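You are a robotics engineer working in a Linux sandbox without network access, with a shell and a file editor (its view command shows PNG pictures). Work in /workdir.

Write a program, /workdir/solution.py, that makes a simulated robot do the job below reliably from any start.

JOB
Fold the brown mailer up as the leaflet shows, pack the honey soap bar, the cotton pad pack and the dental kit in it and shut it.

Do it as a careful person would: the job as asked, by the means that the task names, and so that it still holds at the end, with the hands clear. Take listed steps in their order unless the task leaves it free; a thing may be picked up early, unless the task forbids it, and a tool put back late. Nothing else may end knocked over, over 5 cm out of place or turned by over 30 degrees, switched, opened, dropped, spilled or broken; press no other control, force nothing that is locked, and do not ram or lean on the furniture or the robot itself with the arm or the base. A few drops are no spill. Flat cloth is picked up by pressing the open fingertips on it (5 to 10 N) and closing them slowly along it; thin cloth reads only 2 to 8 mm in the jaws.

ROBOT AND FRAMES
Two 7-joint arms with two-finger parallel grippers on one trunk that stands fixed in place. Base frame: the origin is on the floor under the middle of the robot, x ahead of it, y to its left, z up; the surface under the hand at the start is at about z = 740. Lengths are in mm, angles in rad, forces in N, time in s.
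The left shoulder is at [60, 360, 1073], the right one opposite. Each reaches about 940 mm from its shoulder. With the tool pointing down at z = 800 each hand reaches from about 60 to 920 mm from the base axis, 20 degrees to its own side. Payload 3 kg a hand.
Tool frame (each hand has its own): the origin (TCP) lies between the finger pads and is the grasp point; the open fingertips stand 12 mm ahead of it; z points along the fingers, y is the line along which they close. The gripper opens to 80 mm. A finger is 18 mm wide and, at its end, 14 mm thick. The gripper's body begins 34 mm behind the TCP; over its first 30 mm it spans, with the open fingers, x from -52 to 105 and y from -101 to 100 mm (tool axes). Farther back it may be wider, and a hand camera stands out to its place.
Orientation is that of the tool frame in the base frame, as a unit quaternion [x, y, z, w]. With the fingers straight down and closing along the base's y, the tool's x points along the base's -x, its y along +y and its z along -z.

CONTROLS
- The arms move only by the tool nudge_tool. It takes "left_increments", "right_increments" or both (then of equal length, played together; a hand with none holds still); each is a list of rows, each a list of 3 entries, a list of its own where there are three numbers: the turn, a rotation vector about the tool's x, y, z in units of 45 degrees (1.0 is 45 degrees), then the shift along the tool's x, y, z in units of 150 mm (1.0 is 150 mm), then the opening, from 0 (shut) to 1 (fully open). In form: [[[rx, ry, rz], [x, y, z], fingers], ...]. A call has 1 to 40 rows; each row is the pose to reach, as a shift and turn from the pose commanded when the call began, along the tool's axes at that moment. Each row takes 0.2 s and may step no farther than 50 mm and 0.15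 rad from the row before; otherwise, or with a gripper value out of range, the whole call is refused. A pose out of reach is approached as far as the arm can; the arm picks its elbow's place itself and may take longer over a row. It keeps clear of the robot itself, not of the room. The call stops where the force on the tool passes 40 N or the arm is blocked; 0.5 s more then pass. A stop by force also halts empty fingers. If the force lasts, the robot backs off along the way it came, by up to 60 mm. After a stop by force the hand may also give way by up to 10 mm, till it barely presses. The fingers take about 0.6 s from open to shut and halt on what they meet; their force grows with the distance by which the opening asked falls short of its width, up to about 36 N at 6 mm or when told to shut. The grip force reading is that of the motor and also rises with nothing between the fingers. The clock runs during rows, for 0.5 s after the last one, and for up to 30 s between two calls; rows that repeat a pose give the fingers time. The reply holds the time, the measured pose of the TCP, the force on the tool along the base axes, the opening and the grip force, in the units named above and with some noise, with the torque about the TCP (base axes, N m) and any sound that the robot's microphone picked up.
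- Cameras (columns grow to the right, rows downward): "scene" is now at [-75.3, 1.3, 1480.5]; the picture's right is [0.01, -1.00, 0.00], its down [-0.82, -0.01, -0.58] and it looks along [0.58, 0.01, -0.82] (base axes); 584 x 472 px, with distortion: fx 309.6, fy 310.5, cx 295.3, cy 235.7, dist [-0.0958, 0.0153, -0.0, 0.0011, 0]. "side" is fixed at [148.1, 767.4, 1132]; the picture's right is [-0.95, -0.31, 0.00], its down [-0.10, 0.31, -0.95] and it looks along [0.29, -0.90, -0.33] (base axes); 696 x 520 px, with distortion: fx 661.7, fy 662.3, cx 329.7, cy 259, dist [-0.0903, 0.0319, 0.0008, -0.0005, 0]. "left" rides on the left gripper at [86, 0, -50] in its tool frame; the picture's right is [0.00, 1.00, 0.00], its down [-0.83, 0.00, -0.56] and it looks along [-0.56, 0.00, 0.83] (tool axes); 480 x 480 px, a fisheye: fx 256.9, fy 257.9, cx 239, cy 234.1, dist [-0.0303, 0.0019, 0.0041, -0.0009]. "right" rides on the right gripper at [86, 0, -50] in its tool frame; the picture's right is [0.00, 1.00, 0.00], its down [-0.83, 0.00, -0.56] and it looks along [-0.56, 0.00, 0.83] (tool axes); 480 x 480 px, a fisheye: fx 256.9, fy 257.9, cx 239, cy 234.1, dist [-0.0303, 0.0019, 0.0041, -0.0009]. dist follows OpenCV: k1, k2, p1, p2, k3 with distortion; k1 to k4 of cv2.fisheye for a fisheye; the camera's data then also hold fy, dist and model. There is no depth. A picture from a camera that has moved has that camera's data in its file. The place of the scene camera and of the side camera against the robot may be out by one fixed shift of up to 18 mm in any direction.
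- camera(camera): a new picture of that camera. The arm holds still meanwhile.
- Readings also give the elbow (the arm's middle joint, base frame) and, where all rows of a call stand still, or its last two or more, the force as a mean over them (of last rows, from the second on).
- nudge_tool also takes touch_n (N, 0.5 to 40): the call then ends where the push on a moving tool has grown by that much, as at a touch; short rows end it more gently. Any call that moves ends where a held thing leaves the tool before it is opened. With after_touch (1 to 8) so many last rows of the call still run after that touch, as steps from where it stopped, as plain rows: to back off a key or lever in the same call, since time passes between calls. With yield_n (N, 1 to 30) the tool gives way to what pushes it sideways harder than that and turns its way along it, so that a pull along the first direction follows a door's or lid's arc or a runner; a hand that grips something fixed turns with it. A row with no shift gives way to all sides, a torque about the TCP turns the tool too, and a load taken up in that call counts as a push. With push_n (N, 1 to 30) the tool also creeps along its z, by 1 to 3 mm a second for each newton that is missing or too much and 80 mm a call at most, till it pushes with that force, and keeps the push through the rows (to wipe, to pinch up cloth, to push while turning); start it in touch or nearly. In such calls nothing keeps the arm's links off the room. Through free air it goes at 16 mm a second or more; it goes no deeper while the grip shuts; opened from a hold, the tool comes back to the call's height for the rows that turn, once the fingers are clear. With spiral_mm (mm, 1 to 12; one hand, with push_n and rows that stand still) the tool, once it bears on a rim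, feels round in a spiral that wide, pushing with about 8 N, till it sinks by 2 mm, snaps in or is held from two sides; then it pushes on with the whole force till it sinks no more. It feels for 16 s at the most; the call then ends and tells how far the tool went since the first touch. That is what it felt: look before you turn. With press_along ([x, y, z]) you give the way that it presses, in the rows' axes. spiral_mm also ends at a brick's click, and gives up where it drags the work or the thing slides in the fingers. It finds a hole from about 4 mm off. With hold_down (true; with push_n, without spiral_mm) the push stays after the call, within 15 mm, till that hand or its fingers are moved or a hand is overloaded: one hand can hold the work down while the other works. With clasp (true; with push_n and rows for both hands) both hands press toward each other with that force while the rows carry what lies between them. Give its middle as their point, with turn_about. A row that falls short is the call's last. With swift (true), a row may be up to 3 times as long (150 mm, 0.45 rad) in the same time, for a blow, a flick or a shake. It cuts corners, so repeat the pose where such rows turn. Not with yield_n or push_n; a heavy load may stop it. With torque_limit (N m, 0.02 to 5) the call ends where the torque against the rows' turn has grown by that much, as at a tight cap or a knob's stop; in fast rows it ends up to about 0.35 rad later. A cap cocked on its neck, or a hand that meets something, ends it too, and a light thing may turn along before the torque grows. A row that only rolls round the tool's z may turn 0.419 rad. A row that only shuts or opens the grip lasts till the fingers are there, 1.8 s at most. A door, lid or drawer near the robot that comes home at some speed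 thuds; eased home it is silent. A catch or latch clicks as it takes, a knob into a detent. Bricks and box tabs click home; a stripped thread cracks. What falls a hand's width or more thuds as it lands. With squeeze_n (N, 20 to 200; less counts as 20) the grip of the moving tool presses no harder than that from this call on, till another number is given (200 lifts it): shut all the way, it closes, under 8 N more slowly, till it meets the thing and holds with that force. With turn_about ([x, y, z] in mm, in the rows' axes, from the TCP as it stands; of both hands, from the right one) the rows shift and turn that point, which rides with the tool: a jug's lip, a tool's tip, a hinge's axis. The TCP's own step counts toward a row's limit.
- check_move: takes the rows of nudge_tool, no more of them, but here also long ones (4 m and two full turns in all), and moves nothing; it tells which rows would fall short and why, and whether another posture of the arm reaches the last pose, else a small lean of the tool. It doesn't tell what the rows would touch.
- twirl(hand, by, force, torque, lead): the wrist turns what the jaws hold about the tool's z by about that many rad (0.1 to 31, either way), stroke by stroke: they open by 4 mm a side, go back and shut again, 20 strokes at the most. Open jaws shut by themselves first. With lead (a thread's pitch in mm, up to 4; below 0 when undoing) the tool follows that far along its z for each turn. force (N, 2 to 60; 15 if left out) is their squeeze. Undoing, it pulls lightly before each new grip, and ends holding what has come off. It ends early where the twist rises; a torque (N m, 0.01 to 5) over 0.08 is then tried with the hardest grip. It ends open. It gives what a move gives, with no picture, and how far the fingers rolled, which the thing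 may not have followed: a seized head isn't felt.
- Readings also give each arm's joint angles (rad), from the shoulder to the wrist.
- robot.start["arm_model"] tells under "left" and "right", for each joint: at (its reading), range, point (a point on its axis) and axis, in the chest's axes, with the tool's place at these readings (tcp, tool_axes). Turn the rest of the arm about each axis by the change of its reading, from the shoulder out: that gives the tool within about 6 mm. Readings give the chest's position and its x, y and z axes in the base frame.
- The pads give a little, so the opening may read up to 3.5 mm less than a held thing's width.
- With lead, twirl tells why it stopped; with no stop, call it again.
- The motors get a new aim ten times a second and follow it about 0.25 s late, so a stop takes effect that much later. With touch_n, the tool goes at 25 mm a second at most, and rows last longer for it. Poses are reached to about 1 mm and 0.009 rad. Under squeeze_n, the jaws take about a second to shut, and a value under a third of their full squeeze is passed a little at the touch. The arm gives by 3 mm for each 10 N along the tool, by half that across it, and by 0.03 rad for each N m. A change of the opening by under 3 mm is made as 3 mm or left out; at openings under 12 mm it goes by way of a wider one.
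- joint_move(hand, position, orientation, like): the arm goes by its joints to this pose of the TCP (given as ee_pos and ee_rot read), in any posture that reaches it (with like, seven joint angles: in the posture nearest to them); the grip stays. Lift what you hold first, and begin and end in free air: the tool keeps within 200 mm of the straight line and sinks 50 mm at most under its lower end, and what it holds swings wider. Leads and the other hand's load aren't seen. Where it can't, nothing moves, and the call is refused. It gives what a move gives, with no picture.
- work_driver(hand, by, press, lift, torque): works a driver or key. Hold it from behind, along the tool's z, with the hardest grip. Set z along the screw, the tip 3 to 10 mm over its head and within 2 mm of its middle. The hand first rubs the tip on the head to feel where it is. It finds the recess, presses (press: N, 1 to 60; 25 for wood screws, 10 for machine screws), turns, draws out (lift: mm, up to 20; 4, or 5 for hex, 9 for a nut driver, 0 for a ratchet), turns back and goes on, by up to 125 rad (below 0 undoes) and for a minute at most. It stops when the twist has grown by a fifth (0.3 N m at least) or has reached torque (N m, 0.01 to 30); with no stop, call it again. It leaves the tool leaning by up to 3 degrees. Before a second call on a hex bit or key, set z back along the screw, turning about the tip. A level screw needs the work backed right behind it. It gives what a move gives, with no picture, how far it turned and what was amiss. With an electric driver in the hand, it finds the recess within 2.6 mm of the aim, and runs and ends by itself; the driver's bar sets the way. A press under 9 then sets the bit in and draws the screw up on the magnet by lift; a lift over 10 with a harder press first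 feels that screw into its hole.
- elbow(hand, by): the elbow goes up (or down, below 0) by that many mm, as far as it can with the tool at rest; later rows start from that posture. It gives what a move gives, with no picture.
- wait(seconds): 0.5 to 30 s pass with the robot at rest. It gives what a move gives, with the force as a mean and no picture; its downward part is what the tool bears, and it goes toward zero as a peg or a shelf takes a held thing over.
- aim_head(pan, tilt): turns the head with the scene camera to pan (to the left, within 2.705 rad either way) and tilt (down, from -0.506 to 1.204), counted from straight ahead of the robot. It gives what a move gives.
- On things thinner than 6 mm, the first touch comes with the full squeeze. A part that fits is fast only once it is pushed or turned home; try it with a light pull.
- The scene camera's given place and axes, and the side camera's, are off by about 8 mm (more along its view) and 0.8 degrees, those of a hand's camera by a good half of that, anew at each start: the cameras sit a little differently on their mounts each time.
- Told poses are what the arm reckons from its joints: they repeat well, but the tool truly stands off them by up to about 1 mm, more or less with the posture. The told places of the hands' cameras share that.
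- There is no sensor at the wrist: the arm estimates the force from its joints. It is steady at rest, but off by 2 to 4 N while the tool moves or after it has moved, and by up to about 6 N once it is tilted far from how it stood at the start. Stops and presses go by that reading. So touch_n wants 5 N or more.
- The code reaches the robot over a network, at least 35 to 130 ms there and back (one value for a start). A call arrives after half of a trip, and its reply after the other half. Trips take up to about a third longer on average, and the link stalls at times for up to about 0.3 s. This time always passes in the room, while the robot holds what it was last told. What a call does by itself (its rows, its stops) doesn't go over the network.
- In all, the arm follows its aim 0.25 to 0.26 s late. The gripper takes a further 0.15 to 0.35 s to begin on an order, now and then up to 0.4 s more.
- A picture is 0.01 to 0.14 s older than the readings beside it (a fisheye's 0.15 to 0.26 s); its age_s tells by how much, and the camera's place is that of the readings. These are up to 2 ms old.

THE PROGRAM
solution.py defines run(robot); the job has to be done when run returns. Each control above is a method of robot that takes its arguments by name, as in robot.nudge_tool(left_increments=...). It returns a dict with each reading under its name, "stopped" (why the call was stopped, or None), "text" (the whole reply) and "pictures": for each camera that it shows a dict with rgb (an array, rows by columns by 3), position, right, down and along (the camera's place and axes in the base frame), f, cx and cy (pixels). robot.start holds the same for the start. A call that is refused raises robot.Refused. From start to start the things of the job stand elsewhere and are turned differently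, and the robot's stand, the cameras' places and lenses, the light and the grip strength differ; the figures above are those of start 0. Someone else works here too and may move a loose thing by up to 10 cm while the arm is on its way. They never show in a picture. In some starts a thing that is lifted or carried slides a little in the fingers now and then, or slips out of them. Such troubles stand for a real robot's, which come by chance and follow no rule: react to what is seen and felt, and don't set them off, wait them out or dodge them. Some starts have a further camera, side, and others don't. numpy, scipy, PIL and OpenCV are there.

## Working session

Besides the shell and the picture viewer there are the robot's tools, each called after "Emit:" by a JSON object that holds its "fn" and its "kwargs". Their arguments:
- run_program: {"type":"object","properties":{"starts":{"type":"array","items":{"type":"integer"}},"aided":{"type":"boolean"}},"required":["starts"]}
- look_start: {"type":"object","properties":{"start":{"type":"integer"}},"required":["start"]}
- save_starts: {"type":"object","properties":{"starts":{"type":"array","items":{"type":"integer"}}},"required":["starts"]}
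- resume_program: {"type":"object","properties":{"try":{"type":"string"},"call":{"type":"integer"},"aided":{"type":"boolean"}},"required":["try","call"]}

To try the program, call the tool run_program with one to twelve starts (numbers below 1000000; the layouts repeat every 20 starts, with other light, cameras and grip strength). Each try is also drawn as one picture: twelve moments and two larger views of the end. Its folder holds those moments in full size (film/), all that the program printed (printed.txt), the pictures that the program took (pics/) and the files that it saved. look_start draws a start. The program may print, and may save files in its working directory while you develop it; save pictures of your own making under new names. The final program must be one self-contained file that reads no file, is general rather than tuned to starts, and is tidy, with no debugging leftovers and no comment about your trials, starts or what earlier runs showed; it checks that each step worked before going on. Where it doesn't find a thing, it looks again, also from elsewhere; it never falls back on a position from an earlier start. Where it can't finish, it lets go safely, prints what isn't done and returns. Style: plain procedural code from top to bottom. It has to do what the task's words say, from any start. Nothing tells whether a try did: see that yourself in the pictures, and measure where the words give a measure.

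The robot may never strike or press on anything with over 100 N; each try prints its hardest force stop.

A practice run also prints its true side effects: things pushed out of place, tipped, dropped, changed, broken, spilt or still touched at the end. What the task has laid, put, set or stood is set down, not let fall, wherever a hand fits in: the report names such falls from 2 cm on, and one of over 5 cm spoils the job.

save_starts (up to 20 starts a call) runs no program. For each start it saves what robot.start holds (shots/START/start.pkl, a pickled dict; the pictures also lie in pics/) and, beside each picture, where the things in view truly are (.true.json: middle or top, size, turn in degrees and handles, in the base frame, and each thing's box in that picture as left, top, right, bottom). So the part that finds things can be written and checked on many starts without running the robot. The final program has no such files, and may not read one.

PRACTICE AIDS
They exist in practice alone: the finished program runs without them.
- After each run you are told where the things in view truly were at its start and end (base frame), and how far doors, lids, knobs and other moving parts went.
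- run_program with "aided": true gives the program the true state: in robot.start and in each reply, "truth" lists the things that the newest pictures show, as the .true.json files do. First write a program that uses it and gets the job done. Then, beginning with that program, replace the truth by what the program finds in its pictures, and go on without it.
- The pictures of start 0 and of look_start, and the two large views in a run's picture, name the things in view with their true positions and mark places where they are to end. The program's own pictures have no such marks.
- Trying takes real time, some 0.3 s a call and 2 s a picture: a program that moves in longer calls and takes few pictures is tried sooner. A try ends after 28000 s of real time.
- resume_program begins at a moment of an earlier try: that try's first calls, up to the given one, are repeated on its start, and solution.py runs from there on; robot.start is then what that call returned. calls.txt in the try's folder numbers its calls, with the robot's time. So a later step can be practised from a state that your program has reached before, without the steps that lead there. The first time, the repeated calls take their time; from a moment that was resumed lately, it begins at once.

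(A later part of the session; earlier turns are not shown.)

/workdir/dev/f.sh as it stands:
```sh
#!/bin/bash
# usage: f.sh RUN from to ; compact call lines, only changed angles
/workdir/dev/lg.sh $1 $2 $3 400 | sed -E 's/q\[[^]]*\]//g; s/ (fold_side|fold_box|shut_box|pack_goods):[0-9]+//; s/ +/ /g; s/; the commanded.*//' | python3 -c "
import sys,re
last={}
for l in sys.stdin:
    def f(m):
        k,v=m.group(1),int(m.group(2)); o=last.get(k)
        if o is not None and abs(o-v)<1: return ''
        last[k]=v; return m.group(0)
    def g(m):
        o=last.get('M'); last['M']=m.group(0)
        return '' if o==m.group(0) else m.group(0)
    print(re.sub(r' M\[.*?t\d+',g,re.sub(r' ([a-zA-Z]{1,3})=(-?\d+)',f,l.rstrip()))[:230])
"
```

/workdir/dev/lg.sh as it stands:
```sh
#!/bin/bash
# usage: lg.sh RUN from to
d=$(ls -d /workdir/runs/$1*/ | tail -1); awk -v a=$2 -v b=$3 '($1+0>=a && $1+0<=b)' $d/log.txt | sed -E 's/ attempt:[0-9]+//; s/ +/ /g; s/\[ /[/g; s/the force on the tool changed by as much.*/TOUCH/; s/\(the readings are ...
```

View /workdir/runs/083_start139/film.png

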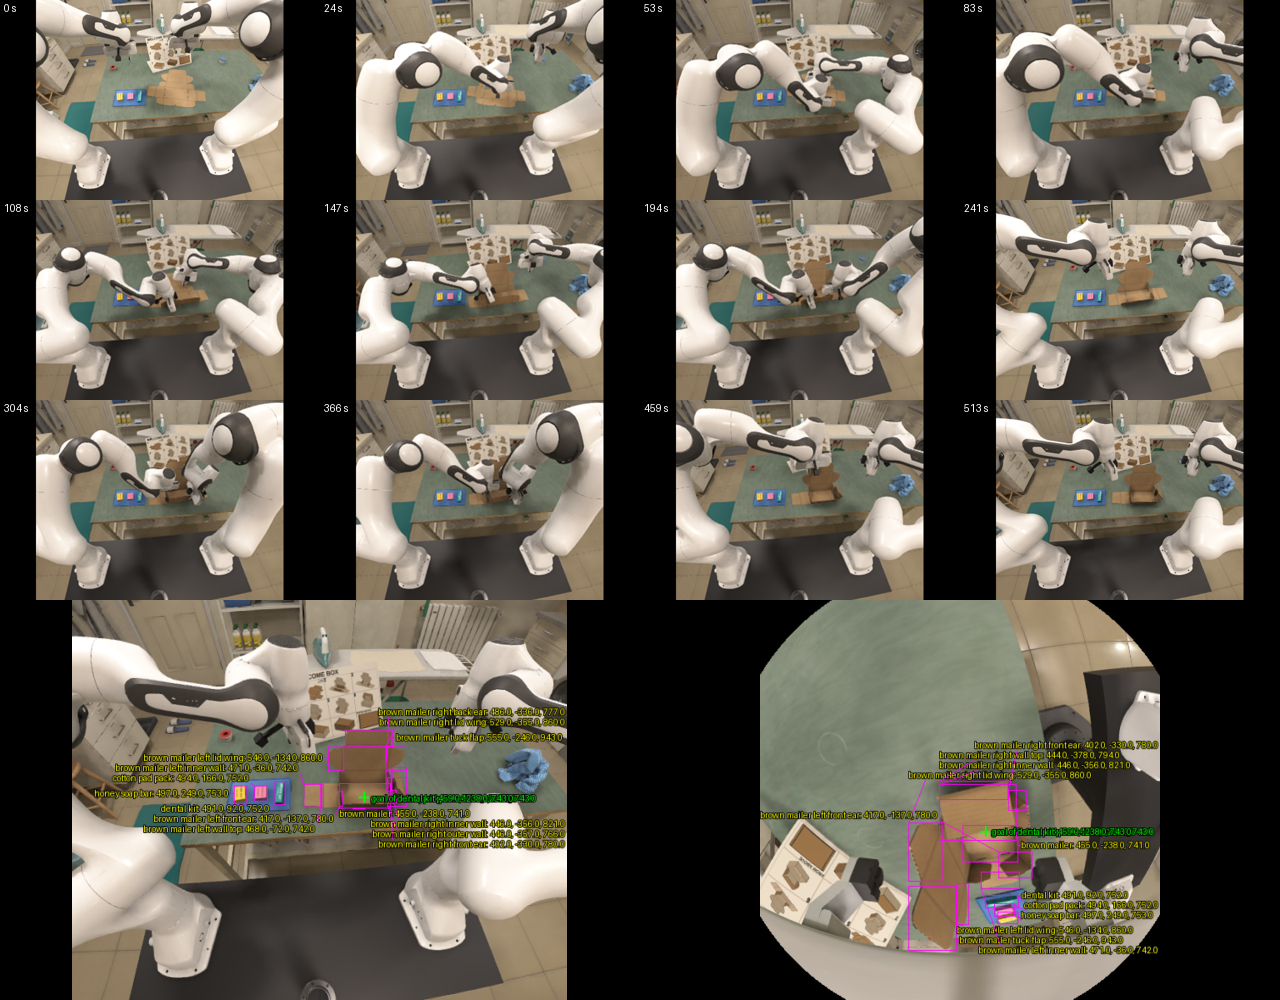

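```bash
cd /workdir; cat dev/src/e_steps.py
```

```text
# ---------------------------------------------------------------- holding the mailer by its front wall

def wall_grip(hand, along=70., lean=20., side=None):
    return {'hand': hand, 'along': along, 'lean': lean, 'side': side or SIDE[hand]}


def pinch(grip, fold=90., opening=0., up=46., about=(0, 0, 0), turn=np.eye(3), shift=(0, 0, 0)):
    """The pose of a pinch on the front wall, with the whole mailer turned about a point and shifted."""
    (c, s), (upright, aslant) = cos_sin(fold), cos_sin(grip['lean'])
    along_wall, out = np.array([0, -c, s]), grip['side'] * X
    point = grip['along'] * out + (0, -WALL_Y, HALF) + up * along_wall
    axes = axes_from(-upright * along_wall - aslant * out, out)
    return at(about + turn @ (point - about) + shift, turn @ axes, opening, (0, 0, 0))


def grasp_fold():
    return float(np.clip(S['fold']['front'] + 9, 78, 90))


def take_wall(grip):
    hand, fold = grip['hand'], grasp_fold()
    above = pinch(grip, fold, 56, up=115)
    move({hand: [(above[0] + 60 * Z, *above[1:]), above, pinch(grip, fold, 56)]})
    move({hand: [pinch(grip, fold)] * 4}, squeeze_n=200)
    if not 1.5 < width(hand) < 6:
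        raise Stopped('the front wall is not between the fingers')
    move({hand: [pinch(grip, angle) for angle in between([fold, 90], 3)]})


def press_wall(grip, depth, fold=90.):
    move({grip['hand']: [pinch(grip, fold, shift=(0, 0, -depth))] * 3})


def release_wall(grip):
    fold = grasp_fold()
    move({grip['hand']: [pinch(grip, angle) for angle in between([90, fold], 2)]
          + [pinch(grip, fold, opening) for opening in (20, 40, 56, 56, 56)] + [pinch(grip, fold, 56, up=125)]})


def drag(grip, goal, outline):
    """Slide the mailer by its front wall to a new place, round whatever stands in the way."""
    way = []
    for place in route(S['place'], goal, outline):
        S['place'] = place
        way.append(pinch(grip))
    move({grip['hand']: way}, step=15)


def move_mailer(stage, trial):
    grip = wall_grip('left', 40, 10)
    take_wall(grip)
    drag(grip, best_place(stage), OPEN_OUTLINE if stage == 'sides' else BOX_OUTLINE)
    release_wall(grip)


# ---------------------------------------------------------------- front and back wall

def folding_hand():
    return 'right' if -45 < wrap(S['place'][2]) < 100 else 'left'


def slide_needed():
    """The least shift of the flat mailer that brings its thumb notch within reach and onto the table."""
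    shifts = np.array([(x, y, 0.) for x in range(-100, 101, 10) for y in range(-100, 101, 10)])
    places = S['place'] + shifts
    notch, camera = np.moveaxis(spread(places, [(0, -135), (0, -250)]), 1, 0)
    reach = np.linalg.norm(notch - SHOULDER[folding_hand()], axis=1)
    elbow_room = np.linalg.norm(camera - SHOULDER[OTHER[folding_hand()]], axis=1)
    cost = (np.linalg.norm(shifts, axis=1) / 10 + np.maximum(reach - 750, 0) / 2 + np.maximum(130 - elbow_room, 0) / 2
            + shortfall('inside', places, [(-60, -115), (60, -115)], 0)
            + shortfall('inside', places, [(0, 55)], 70) + shortfall('clear', places, FLAT_OUTLINE, 3))
    return shifts[np.argmin(cost)]


def slide_flat(trial):
    """Press on the flat mailer and stroke it along; it follows the fingertips about half way."""
    shift = slide_needed()
    hand = min(HANDS, key=lambda h: np.linalg.norm(S['place'][:2] - SHOULDER[h]))
    axes = mailer_frame()[1].T @ parked(hand)[1]
    stroke = mailer_frame()[1].T @ shift * min(2., 90 / np.linalg.norm(shift))
    start = np.array([0, 50, 0]) - stroke / 4
    move({hand: [at(start + 90 * Z, axes, 80), at(start + 10 * Z, axes, 80)]})
    touch_down(hand, 12)
    move({hand: shifted(hand, stroke)}, step=2.5, push_n=6)
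    S['aim'][hand] = (*measured(hand), 80.)
    move({hand: shifted(hand, 60 * Z)}, step=8)


def feel_table(trial):
    """Touch the mailer's floor to learn the table's height as the folding hand reckons it."""
    hand, upright = folding_hand(), leaning(-Y)
    move({hand: [at((0, -45, 120), upright, 0), at((0, -45, 9), upright, 0)]})
    touch_down(hand, 14)
    S['table'], S['touched'] = tip_height(hand) - 2 * HALF - 0.4, S['place']
    move({hand: shifted(hand, 60 * Z)}, step=15)


def pry_front_wall(hand, across, first):
    """Push the shut fingers into the thumb notch and lift the wall's edge by friction."""
    radius = WALL_HEIGHT + 3

    def on_edge(angle):
        point = rx(-angle) @ (0, -radius, 0.7 - HALF) + (across, -WALL_Y, HALF)
        return at(point, leaning(-Y, np.interp(angle, (20, 50), (0, 8))), 0, FLANK)

    move({hand: on_edge(first)}, step=3)
    radius -= 6
    for _ in range(5):
        move({hand: [on_edge(first)] * 3}, step=1.2)
        missing = 3.5 + give(hand)[1]
        if missing < 0.4:
            break
        radius -= min(1.2 * missing, 2.5)
    move({hand: [on_edge(angle) for angle in between([first, first + 12], 3)]}, step=2)
    move({hand: [on_edge(angle) for angle in between([first + 12, 56], 18)]}, step=5)


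def fold_front_wall(trial):
    folder = folding_hand()
    holder = OTHER[folder]
    upright, across, first = leaning(-Y), (2., 4., 0., 3.)[trial], S['fold']['front']

    def behind_wall(angle, gap=0.):
        axes = leaning(-Y, np.interp(angle, (75, 118), (10, 25)))
        edge = rx(-angle) @ (0, -WALL_HEIGHT, -HALF) + (0, -WALL_Y, HALF)
        past = axes[:, 2] if angle < 65 else rx(-angle) @ Y
        return at(edge + 10 * past - gap * Y, axes, 0, FLANK)

    # Held out, the holder's elbow is out of the folding wrist's way, but its shoulder takes more room.
    room = np.linalg.norm(at((0, -135, 0), upright, 0)[0][:2] - SHOULDER[holder])
    settle(holder, bool(room > 270) != (trial == 3))
    if first < 15:
        move({folder: [at((0, -100, 120), upright, 0), at((across, -139, 40), upright, 0),
                       at((across, -139, 12), upright, 0)]})
    brace = leaning(rz(-np.clip(wrap(S['place'][2]) + 75, 0, 25) * (holder == 'right')) @ Y, 30)
    move({holder: [at((0, 27, 150), brace, 70), at((0, 27, 14), brace, 70)]})
    hold_down(holder, 18, (0, 3))
    if first < 15:
        pry_front_wall(folder, across, 0 if first < 6 else first - 2)
        first = 22
        move({folder: [shifted(folder, (0, -28, 0)), behind_wall(first, 8)]})
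    else:
        move({folder: [at((0, -135, 100), leaning(-Y, 10), 0), behind_wall(first, 12)]})
    move({folder: [behind_wall(angle) for angle in between([first, 122], 20)]})
    wait(8)
    move({folder: [behind_wall(angle) for angle in range(120, 55, -10)]
          + [behind_wall(55, 12), at((0, -115, 95), leaning(-Y, 8), 0)]})
    move({holder: [shifted(holder, (0, 20, 130)), parked(holder)]})


def turn_mailer(trial):
    """Bring a mailer that lies far round into the working place."""
    goal = best_place('swing')
    turn = wrap(goal[2] - S['place'][2])

    def strain(grip):
        bearing = wrap(S['place'][2] + (90 - 90 * grip['side']), WRIST_MIDDLE[grip['hand']])
        twist = max(abs(bearing + share * turn - WRIST_MIDDLE[grip['hand']]) for share in (0, 1))
        return np.linalg.norm(pinch(grip)[0][:2] - SHOULDER[grip['hand']]) + 20 * max(twist - 125, 0)

    grip = min((wall_grip(hand, 30, 0, side) for hand in HANDS for side in (-1, 1)), key=strain)
    move({OTHER[grip['hand']]: shifted(OTHER[grip['hand']], (0, 0, 60))})
    take_wall(grip)
    drag(grip, goal, WALLED_OUTLINE)
    # So near its shoulder the hand cannot lean with the wall, so it stays upright and opens all the way.
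    move({grip['hand']: [pinch(grip, 90, opening, up, shift=(0, -opening / 6, 0))
                         for opening, up in ((20, 46), (40, 46), (60, 46), (80, 46), (80, 46), (80, 46), (80, 110))]},
         step=10)


def fold_back_wall(trial):
    """Hold the back wall on the table and swing the floor over it, which creases the wall past upright."""
    grip, brace = wall_grip('left'), ry(14) @ leaning(Y, 26)
    hinge = np.array([0, WALL_Y, HALF])

    def swung(angle, squeeze):
        return pinch(grip, max(90, angle - 38) - angle, about=hinge, turn=rx(-angle), shift=squeeze * rx(-angle) @ Y)

    take_wall(grip)
    drag(grip, best_place('swing'), WALLED_OUTLINE)
    move({'right': [at((120, 108, 150), brace, 0), at((65, 108, 40), brace, 0), at((65, 108, 16), brace, 0)]})
    hold_down('right', 20)
    try:
        move({'left': [swung(angle, np.clip((angle - 60) / 15, 0, 2)) for angle in range(3, 109, 3)]})
        move({'right': [shifted('right', (0, 5, 12)), shifted('right', (20, 25, 30)),
                        at((290, 150, 80), leaning(Y, 20), 0)]})
        move({'left': [swung(angle, 2) for angle in between([108, 141], 12)]})
        wait(10)
    finally:
        reached = min(range(0, 142, 3), key=lambda a: np.linalg.norm(swung(a, 0)[0] - measured('left')[0]))
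        move({'left': [swung(angle, -2 * (70 < angle < 110)) for angle in between([reached, 0], 30)]})
    # The swing has bent the front wall outward, so it is creased once more.
    move({'left': [pinch(grip, angle) for angle in between([90, 118], 8)], 'right': shifted('right', (0, 0, 20))})
    wait(8)
    move({'left': [pinch(grip, angle) for angle in between([118, 90], 5)]})
    move({'right': at((330, 60, 220), outward('right', 0), 80)})
    drag(grip, best_place('sides'), OPEN_OUTLINE)
    release_wall(grip)


# ---------------------------------------------------------------- ears and side walls

def inner_finger(hand, x, y, z, lean=0., opening=80., roll=0., depth=7.):
    """Fingers that close across the mailer, with the tip of the one nearer its middle at this point."""
    s = SIDE[hand]
    return at((s * x, y, z), outward(hand, 90, lean, roll), opening, (0, s * (opening / 2 + depth), 12))


def fold_front_ear(hand):
    move({hand: [inner_finger(hand, 160, -90, 130), inner_finger(hand, 134, -85, 32)]})
    move({hand: [inner_finger(hand, x, y, 32) for x, y in ((134, -45), (125, -30), (105, -28), (75, -28), (65, -30))]},
         step=10)
    wait(5)
    move({hand: [inner_finger(hand, 90, -28, 32), inner_finger(hand, 135, -28, 32), inner_finger(hand, 180, 0, 110)]},
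         step=20)


def start_back_ear(hand):
    """Turn the ear forward between the fingers, under the lid's wing; a mere push would bring the wall along."""
    s, tilt = SIDE[hand], rx(90 - S['fold']['back']).T

    def on_ear(angle, opening=None, gap=0., back=0.):
        opening = opening or np.interp(angle, (15, 60), (50, 14))
        turn = tilt @ rz(-s * angle)
        point = (s * 95, WALL_Y, HALF) + turn @ (s * 40, HALF + gap, 42)
        return at(point, turn @ outward(hand, 0, 37), opening, (0, -s * opening / 2, back))

    first = S['fold'][hand + ' back ear']
    outside = on_ear(first, 70, 10, 50)
    move({hand: [(outside[0] + mailer_frame()[1] @ (s * 60, -20, 50), *outside[1:]), outside, on_ear(first, 70, 10)]},
         step=30)
    move({hand: [on_ear(first, 60, 5)] + [on_ear(angle) for angle in between([first, 88], 20)]})
    wait(3)
    move({hand: [on_ear(angle, 14 + (88 - angle)) for angle in between([88, 52], 6)]
          + [on_ear(52, 50, 10), on_ear(52, 50, 10, 70)]}, step=20)


def fold_back_ear(hand):
    wall = WALL_Y - 5 + 48 / np.tan(np.radians(S['fold']['back']))
    if S['fold'][hand + ' back ear'] < 35:
        start_back_ear(hand)
    move({hand: [inner_finger(hand, 182, wall - 10, 95, 22), inner_finger(hand, 168, wall - 4, 36, 22)]})
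    sweep = ((146, 5), (135, 16), (120, 29), (100, 34), (75, 31), (60, 25))
    move({hand: [inner_finger(hand, x, wall - ahead, 36, 22) for x, ahead in sweep]}, step=10)
    wait(7)
    move({hand: [inner_finger(hand, 90, wall - 35, 36, 22), inner_finger(hand, 135, wall - 35, 36, 22),
                 inner_finger(hand, 180, 10, 110, 10)]}, step=20)


def ears_folded(hand):
    return min(S['fold'][f'{hand} {end} ear'] for end in ('front', 'back')) > 72


def fold_ears(hand, trial):
    grip = wall_grip(OTHER[hand])
    take_wall(grip)
    press_wall(grip, 6)
    if S['fold'][hand + ' front ear'] <= 72:
        fold_front_ear(hand)
    if S['fold'][hand + ' back ear'] <= 72:
        fold_back_ear(hand)
    release_wall(grip)


def crease_side(hand, trial):
    """Roll the mailer onto its side flap, which then stands off the table."""
    grip, s = wall_grip(hand, 60, -10), SIDE[hand]

    def rolled(angle):
        return pinch(grip, about=np.array([s * SIDE_X, 0, HALF]), turn=ry(s * angle),
                     shift=(0, 0, -2 * np.clip((angle - 30) / 20, 0, 1)))

    take_wall(grip)
    move({hand: [rolled(angle) for angle in between([0, 60], 20)]})
    wait(5)
    move({hand: [rolled(angle) for angle in between([60, 0], 12)]})
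    release_wall(grip)


def clamp_ears(hand):
    """Draw the back wall upright with the palm on its ear, then pinch the tips of both ears together."""
    s, axes = SIDE[hand], outward(hand, 90)

    def on_ear(back, lift, opening=40.):
        point = rx(back) @ (0, 54.2, 40.5) + (s * 100, WALL_Y - 17, HALF + lift)
        return at(point, axes, opening, (0, 0, PALM))

    first = np.interp(S['fold']['back'], (40, 76, 86), (36, 72, 90))
    move({hand: [at((s * 200, -10, 130), axes, 40), on_ear(first, 60), on_ear(first, 6)]})
    move({hand: [on_ear(first, -3.5)] * 2}, step=2)
    move({hand: [on_ear(back, -3.5) for back in between([first, 91], 10)]}, step=3)
    move({hand: [on_ear(90, -5, 0)] * 5}, squeeze_n=200)
    if not 1.5 < width(hand) < 9:
        raise Stopped('the ears are not between the fingers')


def release_ears(hand):
    s = SIDE[hand]
    move({hand: [shifted(hand, (0, 0, 5), opening) for opening in (15, 30, 40, 40, 40)]
          + [shifted(hand, (0, 0, 20), 40), shifted(hand, (s * 50, 0, 85), 40)]})


def roll_side(hand):
    """Lift the flat side flap by its edge and fold it over the ears with the back of a finger."""
    def finger(x, z, opening=80., roll=-15.):
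        return inner_finger(hand, x, -8, z, 0, opening, roll, 13)

    def under_edge(angle, gap=0.):
        (c, s), share = cos_sin(angle), np.clip((angle - 40) / 25, 0, 1)
        below = np.interp(angle, (25, 50, 88), (15, 13, 26))
        return finger(SIDE_X + 134 * c + gap, HALF + 134 * s - below, 50 + 30 * share, -8 - 7 * share)

    first = min(S['fold'][hand + ' wall'] - 4, 50)
    move({hand: [finger(270, 170, 50, -8), under_edge(first, 25), under_edge(first, 1)]})
    move({hand: [under_edge(angle) for angle in between([first, 52], 5)]}, step=10)
    if move({hand: [under_edge(angle) for angle in between([52, 88], 7)]}, step=10, touch_n=14):
        raise Stopped('the side flap has caught on something')
    if width(OTHER[hand]) < 1.5:
        raise Stopped('the mailer has slipped out of the other hand')
    move({hand: [finger(x, z) for x, z in ((80, 102), (66, 95), (56, 84), (56, 30))]}, step=5)
    move({hand: [finger(62, 28, 60), finger(68, 27, 40), finger(70, 27, 28), finger(70, 27, 28)]}, step=4)


def curl_side(hand):
    """Stand up a side flap that is curled already: one finger pushes its outer wall, the other its inner wall."""
    def fingers(x, z, opening=70., roll=-40.):
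        return at((SIDE[hand] * x, -8, z), outward(hand, 90, 0, roll), opening, (0, -SIDE[hand] * opening / 2, 12))

    move({hand: [fingers(220, 140), fingers(170, 34)]})
    keys = ((102, 45), (102, 35, 52, -28), (104, 26, 42, -22), (109, 22, 30, -15))
    if move({hand: [fingers(*key) for key in keys]}, step=5, touch_n=16):
        raise Stopped('the side flap has caught on something')


def astride_side(hand, forward, z, opening, roll=0.):
    """Forward of the middle, the hand passes the other one while that holds the ears opposite."""
    return at((SIDE[hand] * 95, -8 - 20 * forward, z + 2.5 * forward), outward(hand, 90, 8 * forward, roll), opening)


def curled(hand):
    return S['fold'][hand + ' top'] + S['fold'][hand + ' inner'] > 50


def raise_side(hand, forward):
    """Get the fingers astride the double wall, rolling it up first unless it already stands."""
    if not curled(hand):
        roll_side(hand)
    elif S['fold'][hand + ' wall'] < 80:
        curl_side(hand)
    else:
        move({hand: [astride_side(hand, forward, z, 56, -15) for z in (170, 90)]})
        move({hand: astride_side(hand, forward, 27, 56, -15)}, step=8)


def lock_side(hand, forward, clicks):
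    """Close on the double wall till its tabs stand over their slots, and press on its top till they click."""
    astride = partial(astride_side, hand, forward)
    move({hand: [astride(25, 28, -15), astride(25, 24)]}, step=4)
    for attempt in range(4):
        if attempt:
            # The top crease is bent home with the inner wall slack, since its spring may keep the tabs out.
            move({hand: [astride(25, 34)] * 4 + [astride(13, 34)] * 4 + [astride(25, 34), astride(25, 24)]}, step=2)
        for _ in range(7):
            move({hand: [astride(25, 0)] * 5}, squeeze_n=200)
            if width(hand) < 12:
                break
            # The pad grips the inner wall's edge; opening a little lets it slide down.
            move({hand: [astride(25, width(hand) + 5)] * 3})
        move({hand: [astride(25, 14)] * 4})
        move({hand: [astride(25, 0)] * 7}, squeeze_n=20)
        move({hand: [astride(18, 0)] * 3 + [astride(15, 0)] * 3 + [astride(22, 0)] * 2}, step=1.5)
        move({hand: [astride(23, 13)] * 4})
        move({hand: [astride(16, 13)] * 3 + [astride(25, 13)]}, step=2)
        if S['clicks'] > clicks:
            S['locked'].add(hand)
            break
    move({hand: [astride(25, 14)] + [astride(26, 48)] * 3 + [astride(45, 48, -10), astride(110, 48, -10)]})


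def side_locked(hand):
    return hand in S['locked'] and S['fold'][hand + ' wall'] > 84


def fold_side(hand, trial):
    holder, clicks = OTHER[hand], S['clicks']
    if holder in S['locked']:
        grip = wall_grip(holder, 60)
        take_wall(grip)
        press_wall(grip, 6, 89)
        raise_side(hand, False)
        release_wall(grip)
        park(holder)
        lock_side(hand, False, clicks)
    else:
        grip = wall_grip(hand, 70, 0 if curled(hand) else 15)
        take_wall(grip)
        press_wall(grip, 3, 91)
        clamp_ears(holder)
        release_wall(grip)
        raise_side(hand, True)
        lock_side(hand, True, clicks)
        release_ears(holder)


# ---------------------------------------------------------------- lid, wings and tuck flap

def tuck_pinch(hand, across, lid, tilt, opening, up=33., lean=0.):
    """A pinch on the tuck flap, which then points `tilt` forward from the vertical."""
    point = lid_edge(lid) + across * X + up * (rx(tilt) @ Z)
    return at(point, rx(tilt) @ outward(hand, 0, lean), opening, (0, 0, 0))


def take_tuck(hand, across, lid, tilt, lean=0.):
    move({hand: [tuck_pinch(hand, across + aside * SIDE[hand], lid, tilt, 70, up, lean)
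                 for aside, up in ((50, 120), (0, 90), (0, 33))]})
    set_fingers(hand, 0, 5, squeeze_n=200)
    if not 1.5 < width(hand) < 6:
        raise Stopped('the tuck flap is not between the fingers')


def release_tuck(hand):
    position, axes, _ = S['aim'][hand]
    move({hand: [(position, axes, opening) for opening in (30, 70, 70, 70)] + [(position - 75 * axes[:, 2], axes, 70)]})


def bend_lid_back(trial):
    """Bend the lid back, out of the way of the packing hand; that also creases the tuck flap."""
    grip = wall_grip('left', 60)
    lid, tilt = S['fold']['lid'], S['fold']['lid'] + S['fold']['tuck']
    take_wall(grip)
    drag(grip, best_place('packing'), BOX_OUTLINE)
    press_wall(grip, 5, 89)
    take_tuck('right', 45, lid, tilt)
    move({'right': [tuck_pinch('right', 45, *key, 0) for key in between([(lid, tilt), (-76, 16)], 20)]})
    wait(8)
    move({'right': [tuck_pinch('right', 45, *key, 0) for key in between([(-76, 16), (-43, 10)], 7)]})
    release_tuck('right')
    release_wall(grip)


def fold_wing(hand, trial):
    """One hand holds the lid by its tuck flap, the other sweeps the wing round with a finger."""
    holder, s, lid = OTHER[hand], SIDE[hand], S['fold']['lid']

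    def finger(x, y, swivel=0., z=128.):
        point = LID_HINGE + rx(lid) @ ((s * x, y, z) - LID_HINGE)
        return at(point, rx(lid) @ outward(hand, swivel, 78), 80, (0, -s * 40, 12))

    sweep = [(125, 58), (120, 40), (107, 24), (89, 14, 3), (68, 13, 6), (55, 24, 6), (53, 27.5 + 3 * trial, 6)]
    take_tuck(holder, s * 52, lid, -4, 5)
    move({hand: [finger(260, 60, 0, 240), finger(200, 85), finger(127, 80)]})
    move({hand: [finger(*key) for key in sweep]}, step=6)
    wait(8)
    move({hand: [finger(*key) for key in sweep[-2:2:-1]] + [finger(130, 5), finger(230, 5)]}, step=15)
    release_tuck(holder)
    move({hand: finger(270, 30, 0, 230), holder: shifted(holder, (-s * 90, 0, 20))})


def raise_lid(trial):
    """Crease the tuck flap with the palm and bring the lid forward, while the left hand stops the box."""
    lid, tuck = S['fold']['lid'], S['fold']['tuck']
    ceiling = lid_edge(0)[2] + 3

    def stop(y, z):
        return at((0, y, z), outward('left', 90, 38), 70, FLANK)

    def palm(point, ahead, tilt):
        """The palm on a point that lies `ahead` of the rear finger."""
        return at(point, rx(tilt) @ outward('right'), 80, (0, ahead - 40, PALM))

    def cupped(angle):
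        if angle < 0:
            return palm(lid_edge(angle) + 3 * Z, HALF, min(0, (angle + 10) / 5))
        behind = (ceiling - 46 - LID_HINGE[2]) * np.tan(np.radians(angle))
        return palm((0, WALL_Y - behind, ceiling), HALF, 0)

    tip = lid_edge(lid) + TUCK_LENGTH * (rx(lid + tuck) @ Z)
    flat = lid_edge(-30) + TUCK_LENGTH * (rx(86) @ Z)
    move({'right': [palm(tip + 70 * Z, 60, -15), palm(tip + 10 * Z, 60, -15)],
          'left': [stop(-85, 160), stop(-85, 50), stop(-61, 45)]})
    move({'right': [palm(tip + share * (flat - tip) + HALF * Z, 60, 11 * share - 15) for share in (0.2, 0.5, 0.8, 1)]},
         step=4)
    wait(8)
    move({'right': [cupped(angle) for angle in between([-30, 26], 20)]}, step=6)
    wait(8)
    move({'right': [cupped(angle) for angle in between([26, 0], 6)]}, step=8)
    move({'right': [shifted('right', (0, 4, 12)), shifted('right', (0, 8, 90))],
          'left': [stop(-85, 50), stop(-95, 150)]}, step=15)


def steady_box():
    """Press on the outer edge of the left wall, clear of the wing that comes down inside it."""
    def on_rim(out, up):
        return at((-SIDE_X - 3 - out, 0, WALL_HEIGHT + up), outward('left', 0, 40), 64)

    move({'left': [on_rim(70, 80), on_rim(0, 30), on_rim(0, 7)]})
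    touch_down('left', 14)
    move({'left': [shifted('left', (0, 0, -3))] * 3})


def shut_lid(trial):
    """Hold lid and tuck flap as a V between the fingertips and swing them in till the flap is behind the wall.

    The flap's spring would push the light box away, so the left hand steadies the box meanwhile.
    """
    lid, tuck = S['fold']['lid'], S['fold']['tuck']

    def on_tuck(lid, tuck, tilt, opening, gap=0.):
        point = lid_edge(lid) + rx(lid + tuck) @ (0, HALF + gap, 44)
        return at(point, rx(tilt) @ outward('right'), opening, (0, opening / 2, 12))

    def on_lid(lid, tilt, opening):
        point = LID_HINGE + rx(lid) @ (0, HALF, LID_LENGTH - 56)
        return at(point, rx(tilt) @ outward('right'), opening, (0, -opening / 2, 12))

    def vee(lid, tuck):
        _, y, z = (0, HALF, -56) - rx(tuck) @ (0, HALF, 44)
        return lid, tuck, lid + np.degrees(np.arctan2(z, y)), np.hypot(y, z)

    def swing(*keys, **options):
        return move({'right': [on_tuck(*key) for key in between(keys, 5)], 'left': steadying}, **options)

    tilt, start = lid + tuck - 104, min(lid + 6, 46)
    steady_box()
    steadying, halfway = S['aim']['left'], vee((start + 52) / 2, 119)
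    move({'right': [on_tuck(lid, tuck, angle, 80, gap) for angle, gap in ((-10, 80), (tilt, 40), (tilt, 6))]})
    swing((lid, tuck, tilt, 80), (start + 3, max(tuck, 90), start - 42, 80), step=6)
    swing((start + 3, max(tuck, 90), start - 42, 80), (*vee(start, 108)[:3], 74), step=6)
    swing((*vee(start, 108)[:3], 74), vee(start, 112), step=6)
    for crease in (122, 134, 146):
        swing(vee(start, 112), vee(start, crease), step=6)
        wait(5)
        swing(vee(start, crease), halfway, vee(52, 119), step=8)
        if not swing(vee(52, 119), vee(62, 119), step=4, touch_n=7):
            break
        swing(vee(54, 119), halfway, vee(start, 112), step=8)
    else:
        raise Stopped('the tuck flap meets the front wall')
    move({'left': [shifted('left', (0, 0, 10)), shifted('left', (-70, 0, 80))]}, step=20)
    for keys in ([(62, *vee(62, 119)[2:]), (65, 14, 60)], [(65, 14, 60), (68, 10, 70), (70, 8, 80)]):
        move({'right': [on_lid(*key) for key in between(keys, 3)]}, step=4)
    move({'right': [on_lid(angle, 8, 80) for angle in between([70, 88], 9)]}, step=2, touch_n=14)
    move({'right': [shifted('right', (0, 0, 12)), shifted('right', (0, 0, 90))]}, step=10)


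def press_lid(trial):
    """Press on the lid's front edge; the fingertips' height tells whether it lies flush."""
    axes = outward('right', 90)
    move({'right': [at((0, -42, 160), axes, 60), at((0, -42, lid_edge(S['fold']['lid'])[2] + 10), axes, 60)]})
    move({'right': at((0, -42, LID_HINGE[2] - 5 - 3 * trial), axes, 60)}, step=1.5, touch_n=12 + 6 * trial)
    wait(8)
    S['pressed'] = tip_height('right') < S['table'] + LID_HINGE[2] + HALF
    move({'right': [shifted('right', (0, 0, 12)), shifted('right', (0, 0, 90))]}, step=10)
```

```bash
cd /workdir; dev/f.sh 083_start139 117 187 | cut -c1-230
```

```text
118 t355 take_wall:839 |r [67 -64 35] F[1 -1 -2] w56 F=68 B=69 lfe=94 lbe=93 rfe=92 rbe=94 ro=30 M[472, -211, 741] y-86 t0
119 t357 take_wall:840 |r [67 -64 35] F[2 -1 -2] w2.8 F=78 M[472, -212, 742] y-86 t0
120 t359 take_wall:843 |r [67 -57 36] F[2 -1 -1] w2.8 F=89 M[473, -212, 742] y-86 t0
121 t360 press_wall:847 |r [67 -56 35] F[1 -3 8] w2.8 F=91 M[473, -212, 741] y-86 t0
122 t364 clamp_ears:1105 |l [-100 25 27] F[0 3 0] w40 |r [67 -56 35] F[2 -3 7] w2.8
123 t366 clamp_ears:1106 |l [-99 25 20] F[0 1 3] w40 |r [67 -56 35] F[2 -3 7] w2.8 B=70 lbe=94
124 t369 clamp_ears:1107 |l [-100 1 8] F[-1 4 6] w40 |r [67 -56 35] F[2 -3 7] w2.8 B=90 lfe=95 lbe=93
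125 t370 clamp_ears:1108 |l [-99 1 8] F[0 4 6] w3.2 |r [67 -56 35] F[2 -3 7] w2.8 B=89 lfe=85 lbe=85
126 t374 release_wall:852 |l [-98 -1 8] F[0 0 8] w3.0 |r [67 -80 112] F[2 0 -1] w56 F=89 lfe=86 lbe=86 M[469, -212, 741] y-88 t0
127 t379 roll_side:1130 raise_side:1163 |l [-98 -1 8] F[2 0 7] w3.0 |r [256 -8 43] F[2 -1 -2] w50 lfe=87 lbe=87 M[469, -212, 741] y-87 t0
128 t381 roll_side:1131 raise_side:1163 |l [-98 -1 8] F[0 0 9] w2.8 |r [225 -8 85] F[1 -1 -1] w64 ro=49 rt=3 ri=3 M[470, -211, 742] y-87 t0
129 t384 roll_side:1132 raise_side:1163 |l [-98 0 8] F[1 0 9] w2.8 |r [155 -8 96] F[1 -1 -1] w80 ro=84 rt=6 ri=6
130 t390 roll_side:1136 raise_side:1163 |l [-98 -1 8] F[1 1 0] w2.8 |r [106 -8 18] F[-1 -2 0] w80 lfe=88 lbe=88 rfe=90 rbe=90 ro=89 rt=98 ri=52 M[470, -211, 741] y-87 t0 !! stopped in row 23 (right hand): the force on the tool pas
131 t391 withdraw:319 |l [-98 -1 8] F[-1 1 -1] w27 |r [107 -8 18] F[0 -3 1] w80 lbe=87 rfe=89 rbe=89 ri=50 M[470, -213, 741] y-87 t0
132 t393 withdraw:319 |l [-98 -1 8] F[-1 1 -1] w27 |r [107 -8 18] F[0 -2 1] w80
133 t395 withdraw:319 |l [-98 0 79] F[3 1 0] w27 |r [107 -8 19] F[0 -4 3] w80 ri=48 M[470, -214, 741] y-87 t0
134 t397 withdraw:319 |l [-98 0 78] F[2 1 0] w27 |r [125 -8 85] F[1 -1 -3] w80 rfe=86 ro=50 rt=57 ri=26 M[470, -234, 741] y-86 t0
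135 t401 withdraw:319 |r [125 -8 85] F[2 -1 -2] w80 F=68 B=80
136 t404 withdraw:319
137 t406 settle:299
138 t409 settle:299
139 t410 views_from:615 look:624
143 t417 take_wall:839 |r [70 -63 35] F[3 -3 -1] w56
144 t420 take_wall:840 |r [70 -64 36] F[3 -2 2] w2.8 F=77 B=76 ro=49 M[471, -235, 741] y-85 t0
145 t422 take_wall:843 |r [70 -57 36] F[3 -1 2] w2.8 F=89 M[471, -235, 742] y-86 t0
146 t423 press_wall:847 |r [70 -56 36] F[3 -3 10] w2.8 F=91 rfe=87 M[471, -235, 741] y-86 t0
147 t427 clamp_ears:1105 |l [-99 11 23] F[0 1 0] w40 |r [70 -56 36] F[4 -4 12] w2.8
148 t429 clamp_ears:1106 |l [-99 9 15] F[0 -2 4] w40 |r [70 -56 36] F[3 -3 10] w2.8 lbe=88
149 t431 clamp_ears:1107 |l [-99 0 9] F[0 4 5] w40 |r [70 -56 36] F[4 -4 10] w2.8 lfe=87
150 t433 clamp_ears:1108 |l [-99 0 9] F[0 3 8] w3.2 |r [70 -56 36] F[4 -4 10] w2.8 lfe=84 lbe=84
151 t439 release_wall:852 |l [-98 -1 9] F[0 -3 8] w2.8 |r [70 -81 112] F[2 -1 -2] w56 F=90 B=86 lfe=85 M[465, -236, 742] y-88 t0
152 t442 curl_side:1145 raise_side:1165 |l [-98 -1 9] F[-1 -2 9] w2.8 |r [125 -47 133] F[2 -3 -1] w62 M[465, -235, 742] y-89 t0 !! right hand out of reach, approached as far as the arm can: row 8 (row 8: joint 5, 6 at its end (1 i
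153 t444 withdraw:319 |l [-98 -1 9] F[0 1 0] w27 |r [125 -47 133] F[3 -3 -2] w62 F=88 B=84 lfe=86 lbe=85 M[465, -235, 741] y-89 t0
154 t446 withdraw:319 |l [-98 -1 9] F[0 1 0] w27 |r [125 -47 133] F[3 -3 -2] w80
155 t448 withdraw:319 |l [-100 0 75] F[0 0 0] w27 |r [125 -47 133] F[3 -3 -1] w80 B=79
156 t448 withdraw:319 |l [-100 0 75] F[0 0 0] w27 |r [127 -49 138] F[3 -2 0] w80 !! right hand out of reach, approached as far as the arm can: row 1 (row 1: joint 5, 6 at its end (1 is at the shoulder); short by 9.0 mm and 0.017 r
157 t452 withdraw:319 |r [127 -49 138] F[3 -1 0] w80 F=68
158 t453 withdraw:319 |r [126 -50 143] F[3 0 0] w80 !! right hand out of reach, approached as far as the arm can: row 1 (row 1: joint 5, 6 at its end (1 is at the shoulder); short by 8.0 mm and 0.017 rad)
159 t454 withdraw:319 |r [140 -47 141] F[3 -1 -2] w80 !! right hand out of reach, approached as far as the arm can: row 2 (row 2: joint 5, 6 at its end (1 is at the shoulder); short by 16.0 mm and 0.017 rad)
160 t455 withdraw:319 |r [139 -49 147] F[2 0 -2] w80 !! right hand out of reach, approached as far as the arm can: row 1 (row 1: joint 5, 6 at its end (1 is at the shoulder); short by 9.0 mm and 0.017 rad)
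161 t459 settle:299
162 t462 views_from:615 look:624
166 t469 take_wall:839 |r [70 -63 35] F[1 -1 -2] w56
167 t471 take_wall:840 |r [70 -63 35] F[2 -3 2] w2.8 F=78 B=76 rt=56 M[466, -237, 741] y-89 t0
168 t473 take_wall:843 |r [70 -56 36] F[3 0 1] w2.8 F=89 B=75 M[466, -237, 742] y-89 t0
169 t474 press_wall:847 |r [69 -55 36] F[2 -1 10] w2.8 F=90 M[467, -236, 741] y-89 t0
170 t478 clamp_ears:1105 |l [-100 10 22] F[0 2 -2] w40 |r [69 -55 35] F[3 -2 11] w2.8 F=91
171 t480 clamp_ears:1106 |l [-99 9 15] F[-1 -1 5] w40 |r [69 -55 35] F[3 -2 10] w2.8 lbe=86
172 t483 clamp_ears:1107 |l [-100 1 9] F[-2 4 8] w40 |r [69 -55 35] F[4 -1 9] w2.8 lfe=85 lbe=85
173 t484 clamp_ears:1108 |l [-99 1 9] F[0 3 8] w3.2 |r [69 -55 35] F[3 -2 11] w2.8 lfe=84 lbe=84
174 t488 release_wall:852 |l [-97 -2 10] F[2 -1 2] w2.8 |r [70 -66 57] F[1 0 -2] w56 F=90 lbe=82 M[454, -239, 742] y-94 t0 !! stopped in row 9 (right hand): the arm was blocked (arm near the robot's body)
175 t490 withdraw:319 |l [-98 -1 10] F[2 1 1] w27 |r [71 -67 56] F[2 -1 -1] w56 F=88 lfe=83 M[455, -238, 741] y-94 t0
176 t492 withdraw:319 |l [-98 -1 10] F[1 1 1] w27 |r [70 -67 56] F[2 -1 0] w80
177 t494 withdraw:319 |l [-99 0 79] F[1 1 -1] w27 |r [70 -67 56] F[2 -1 -1] w80 F=68
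178 t497 withdraw:319 |l [-99 0 79] F[0 2 0] w27 |r [71 -82 125] F[2 -2 -1] w80 B=80
179 t500 withdraw:319 |r [70 -82 125] F[3 -2 -1] w80
180 t502 withdraw:319 |r [70 -82 208] F[2 -3 -1] w80 !! right hand out of reach, approached as far as the arm can: row 6 (row 6: joint 5, 6 at its end (1 is at the shoulder); short by 5.0 mm and 0.0 rad)
181 t505 withdraw:319 |r [171 -55 207] F[4 -1 0] w80
182 t506 withdraw:319 |r [171 -55 207] F[4 -1 0] w80 !! right hand out of reach, approached as far as the arm can: row 1 (row 1: joint 5, 6 at its end (1 is at the shoulder); short by 14.0 mm and 0.0 rad)
183 t510 settle:299 B=78
184 t513 views_from:615 look:624
```

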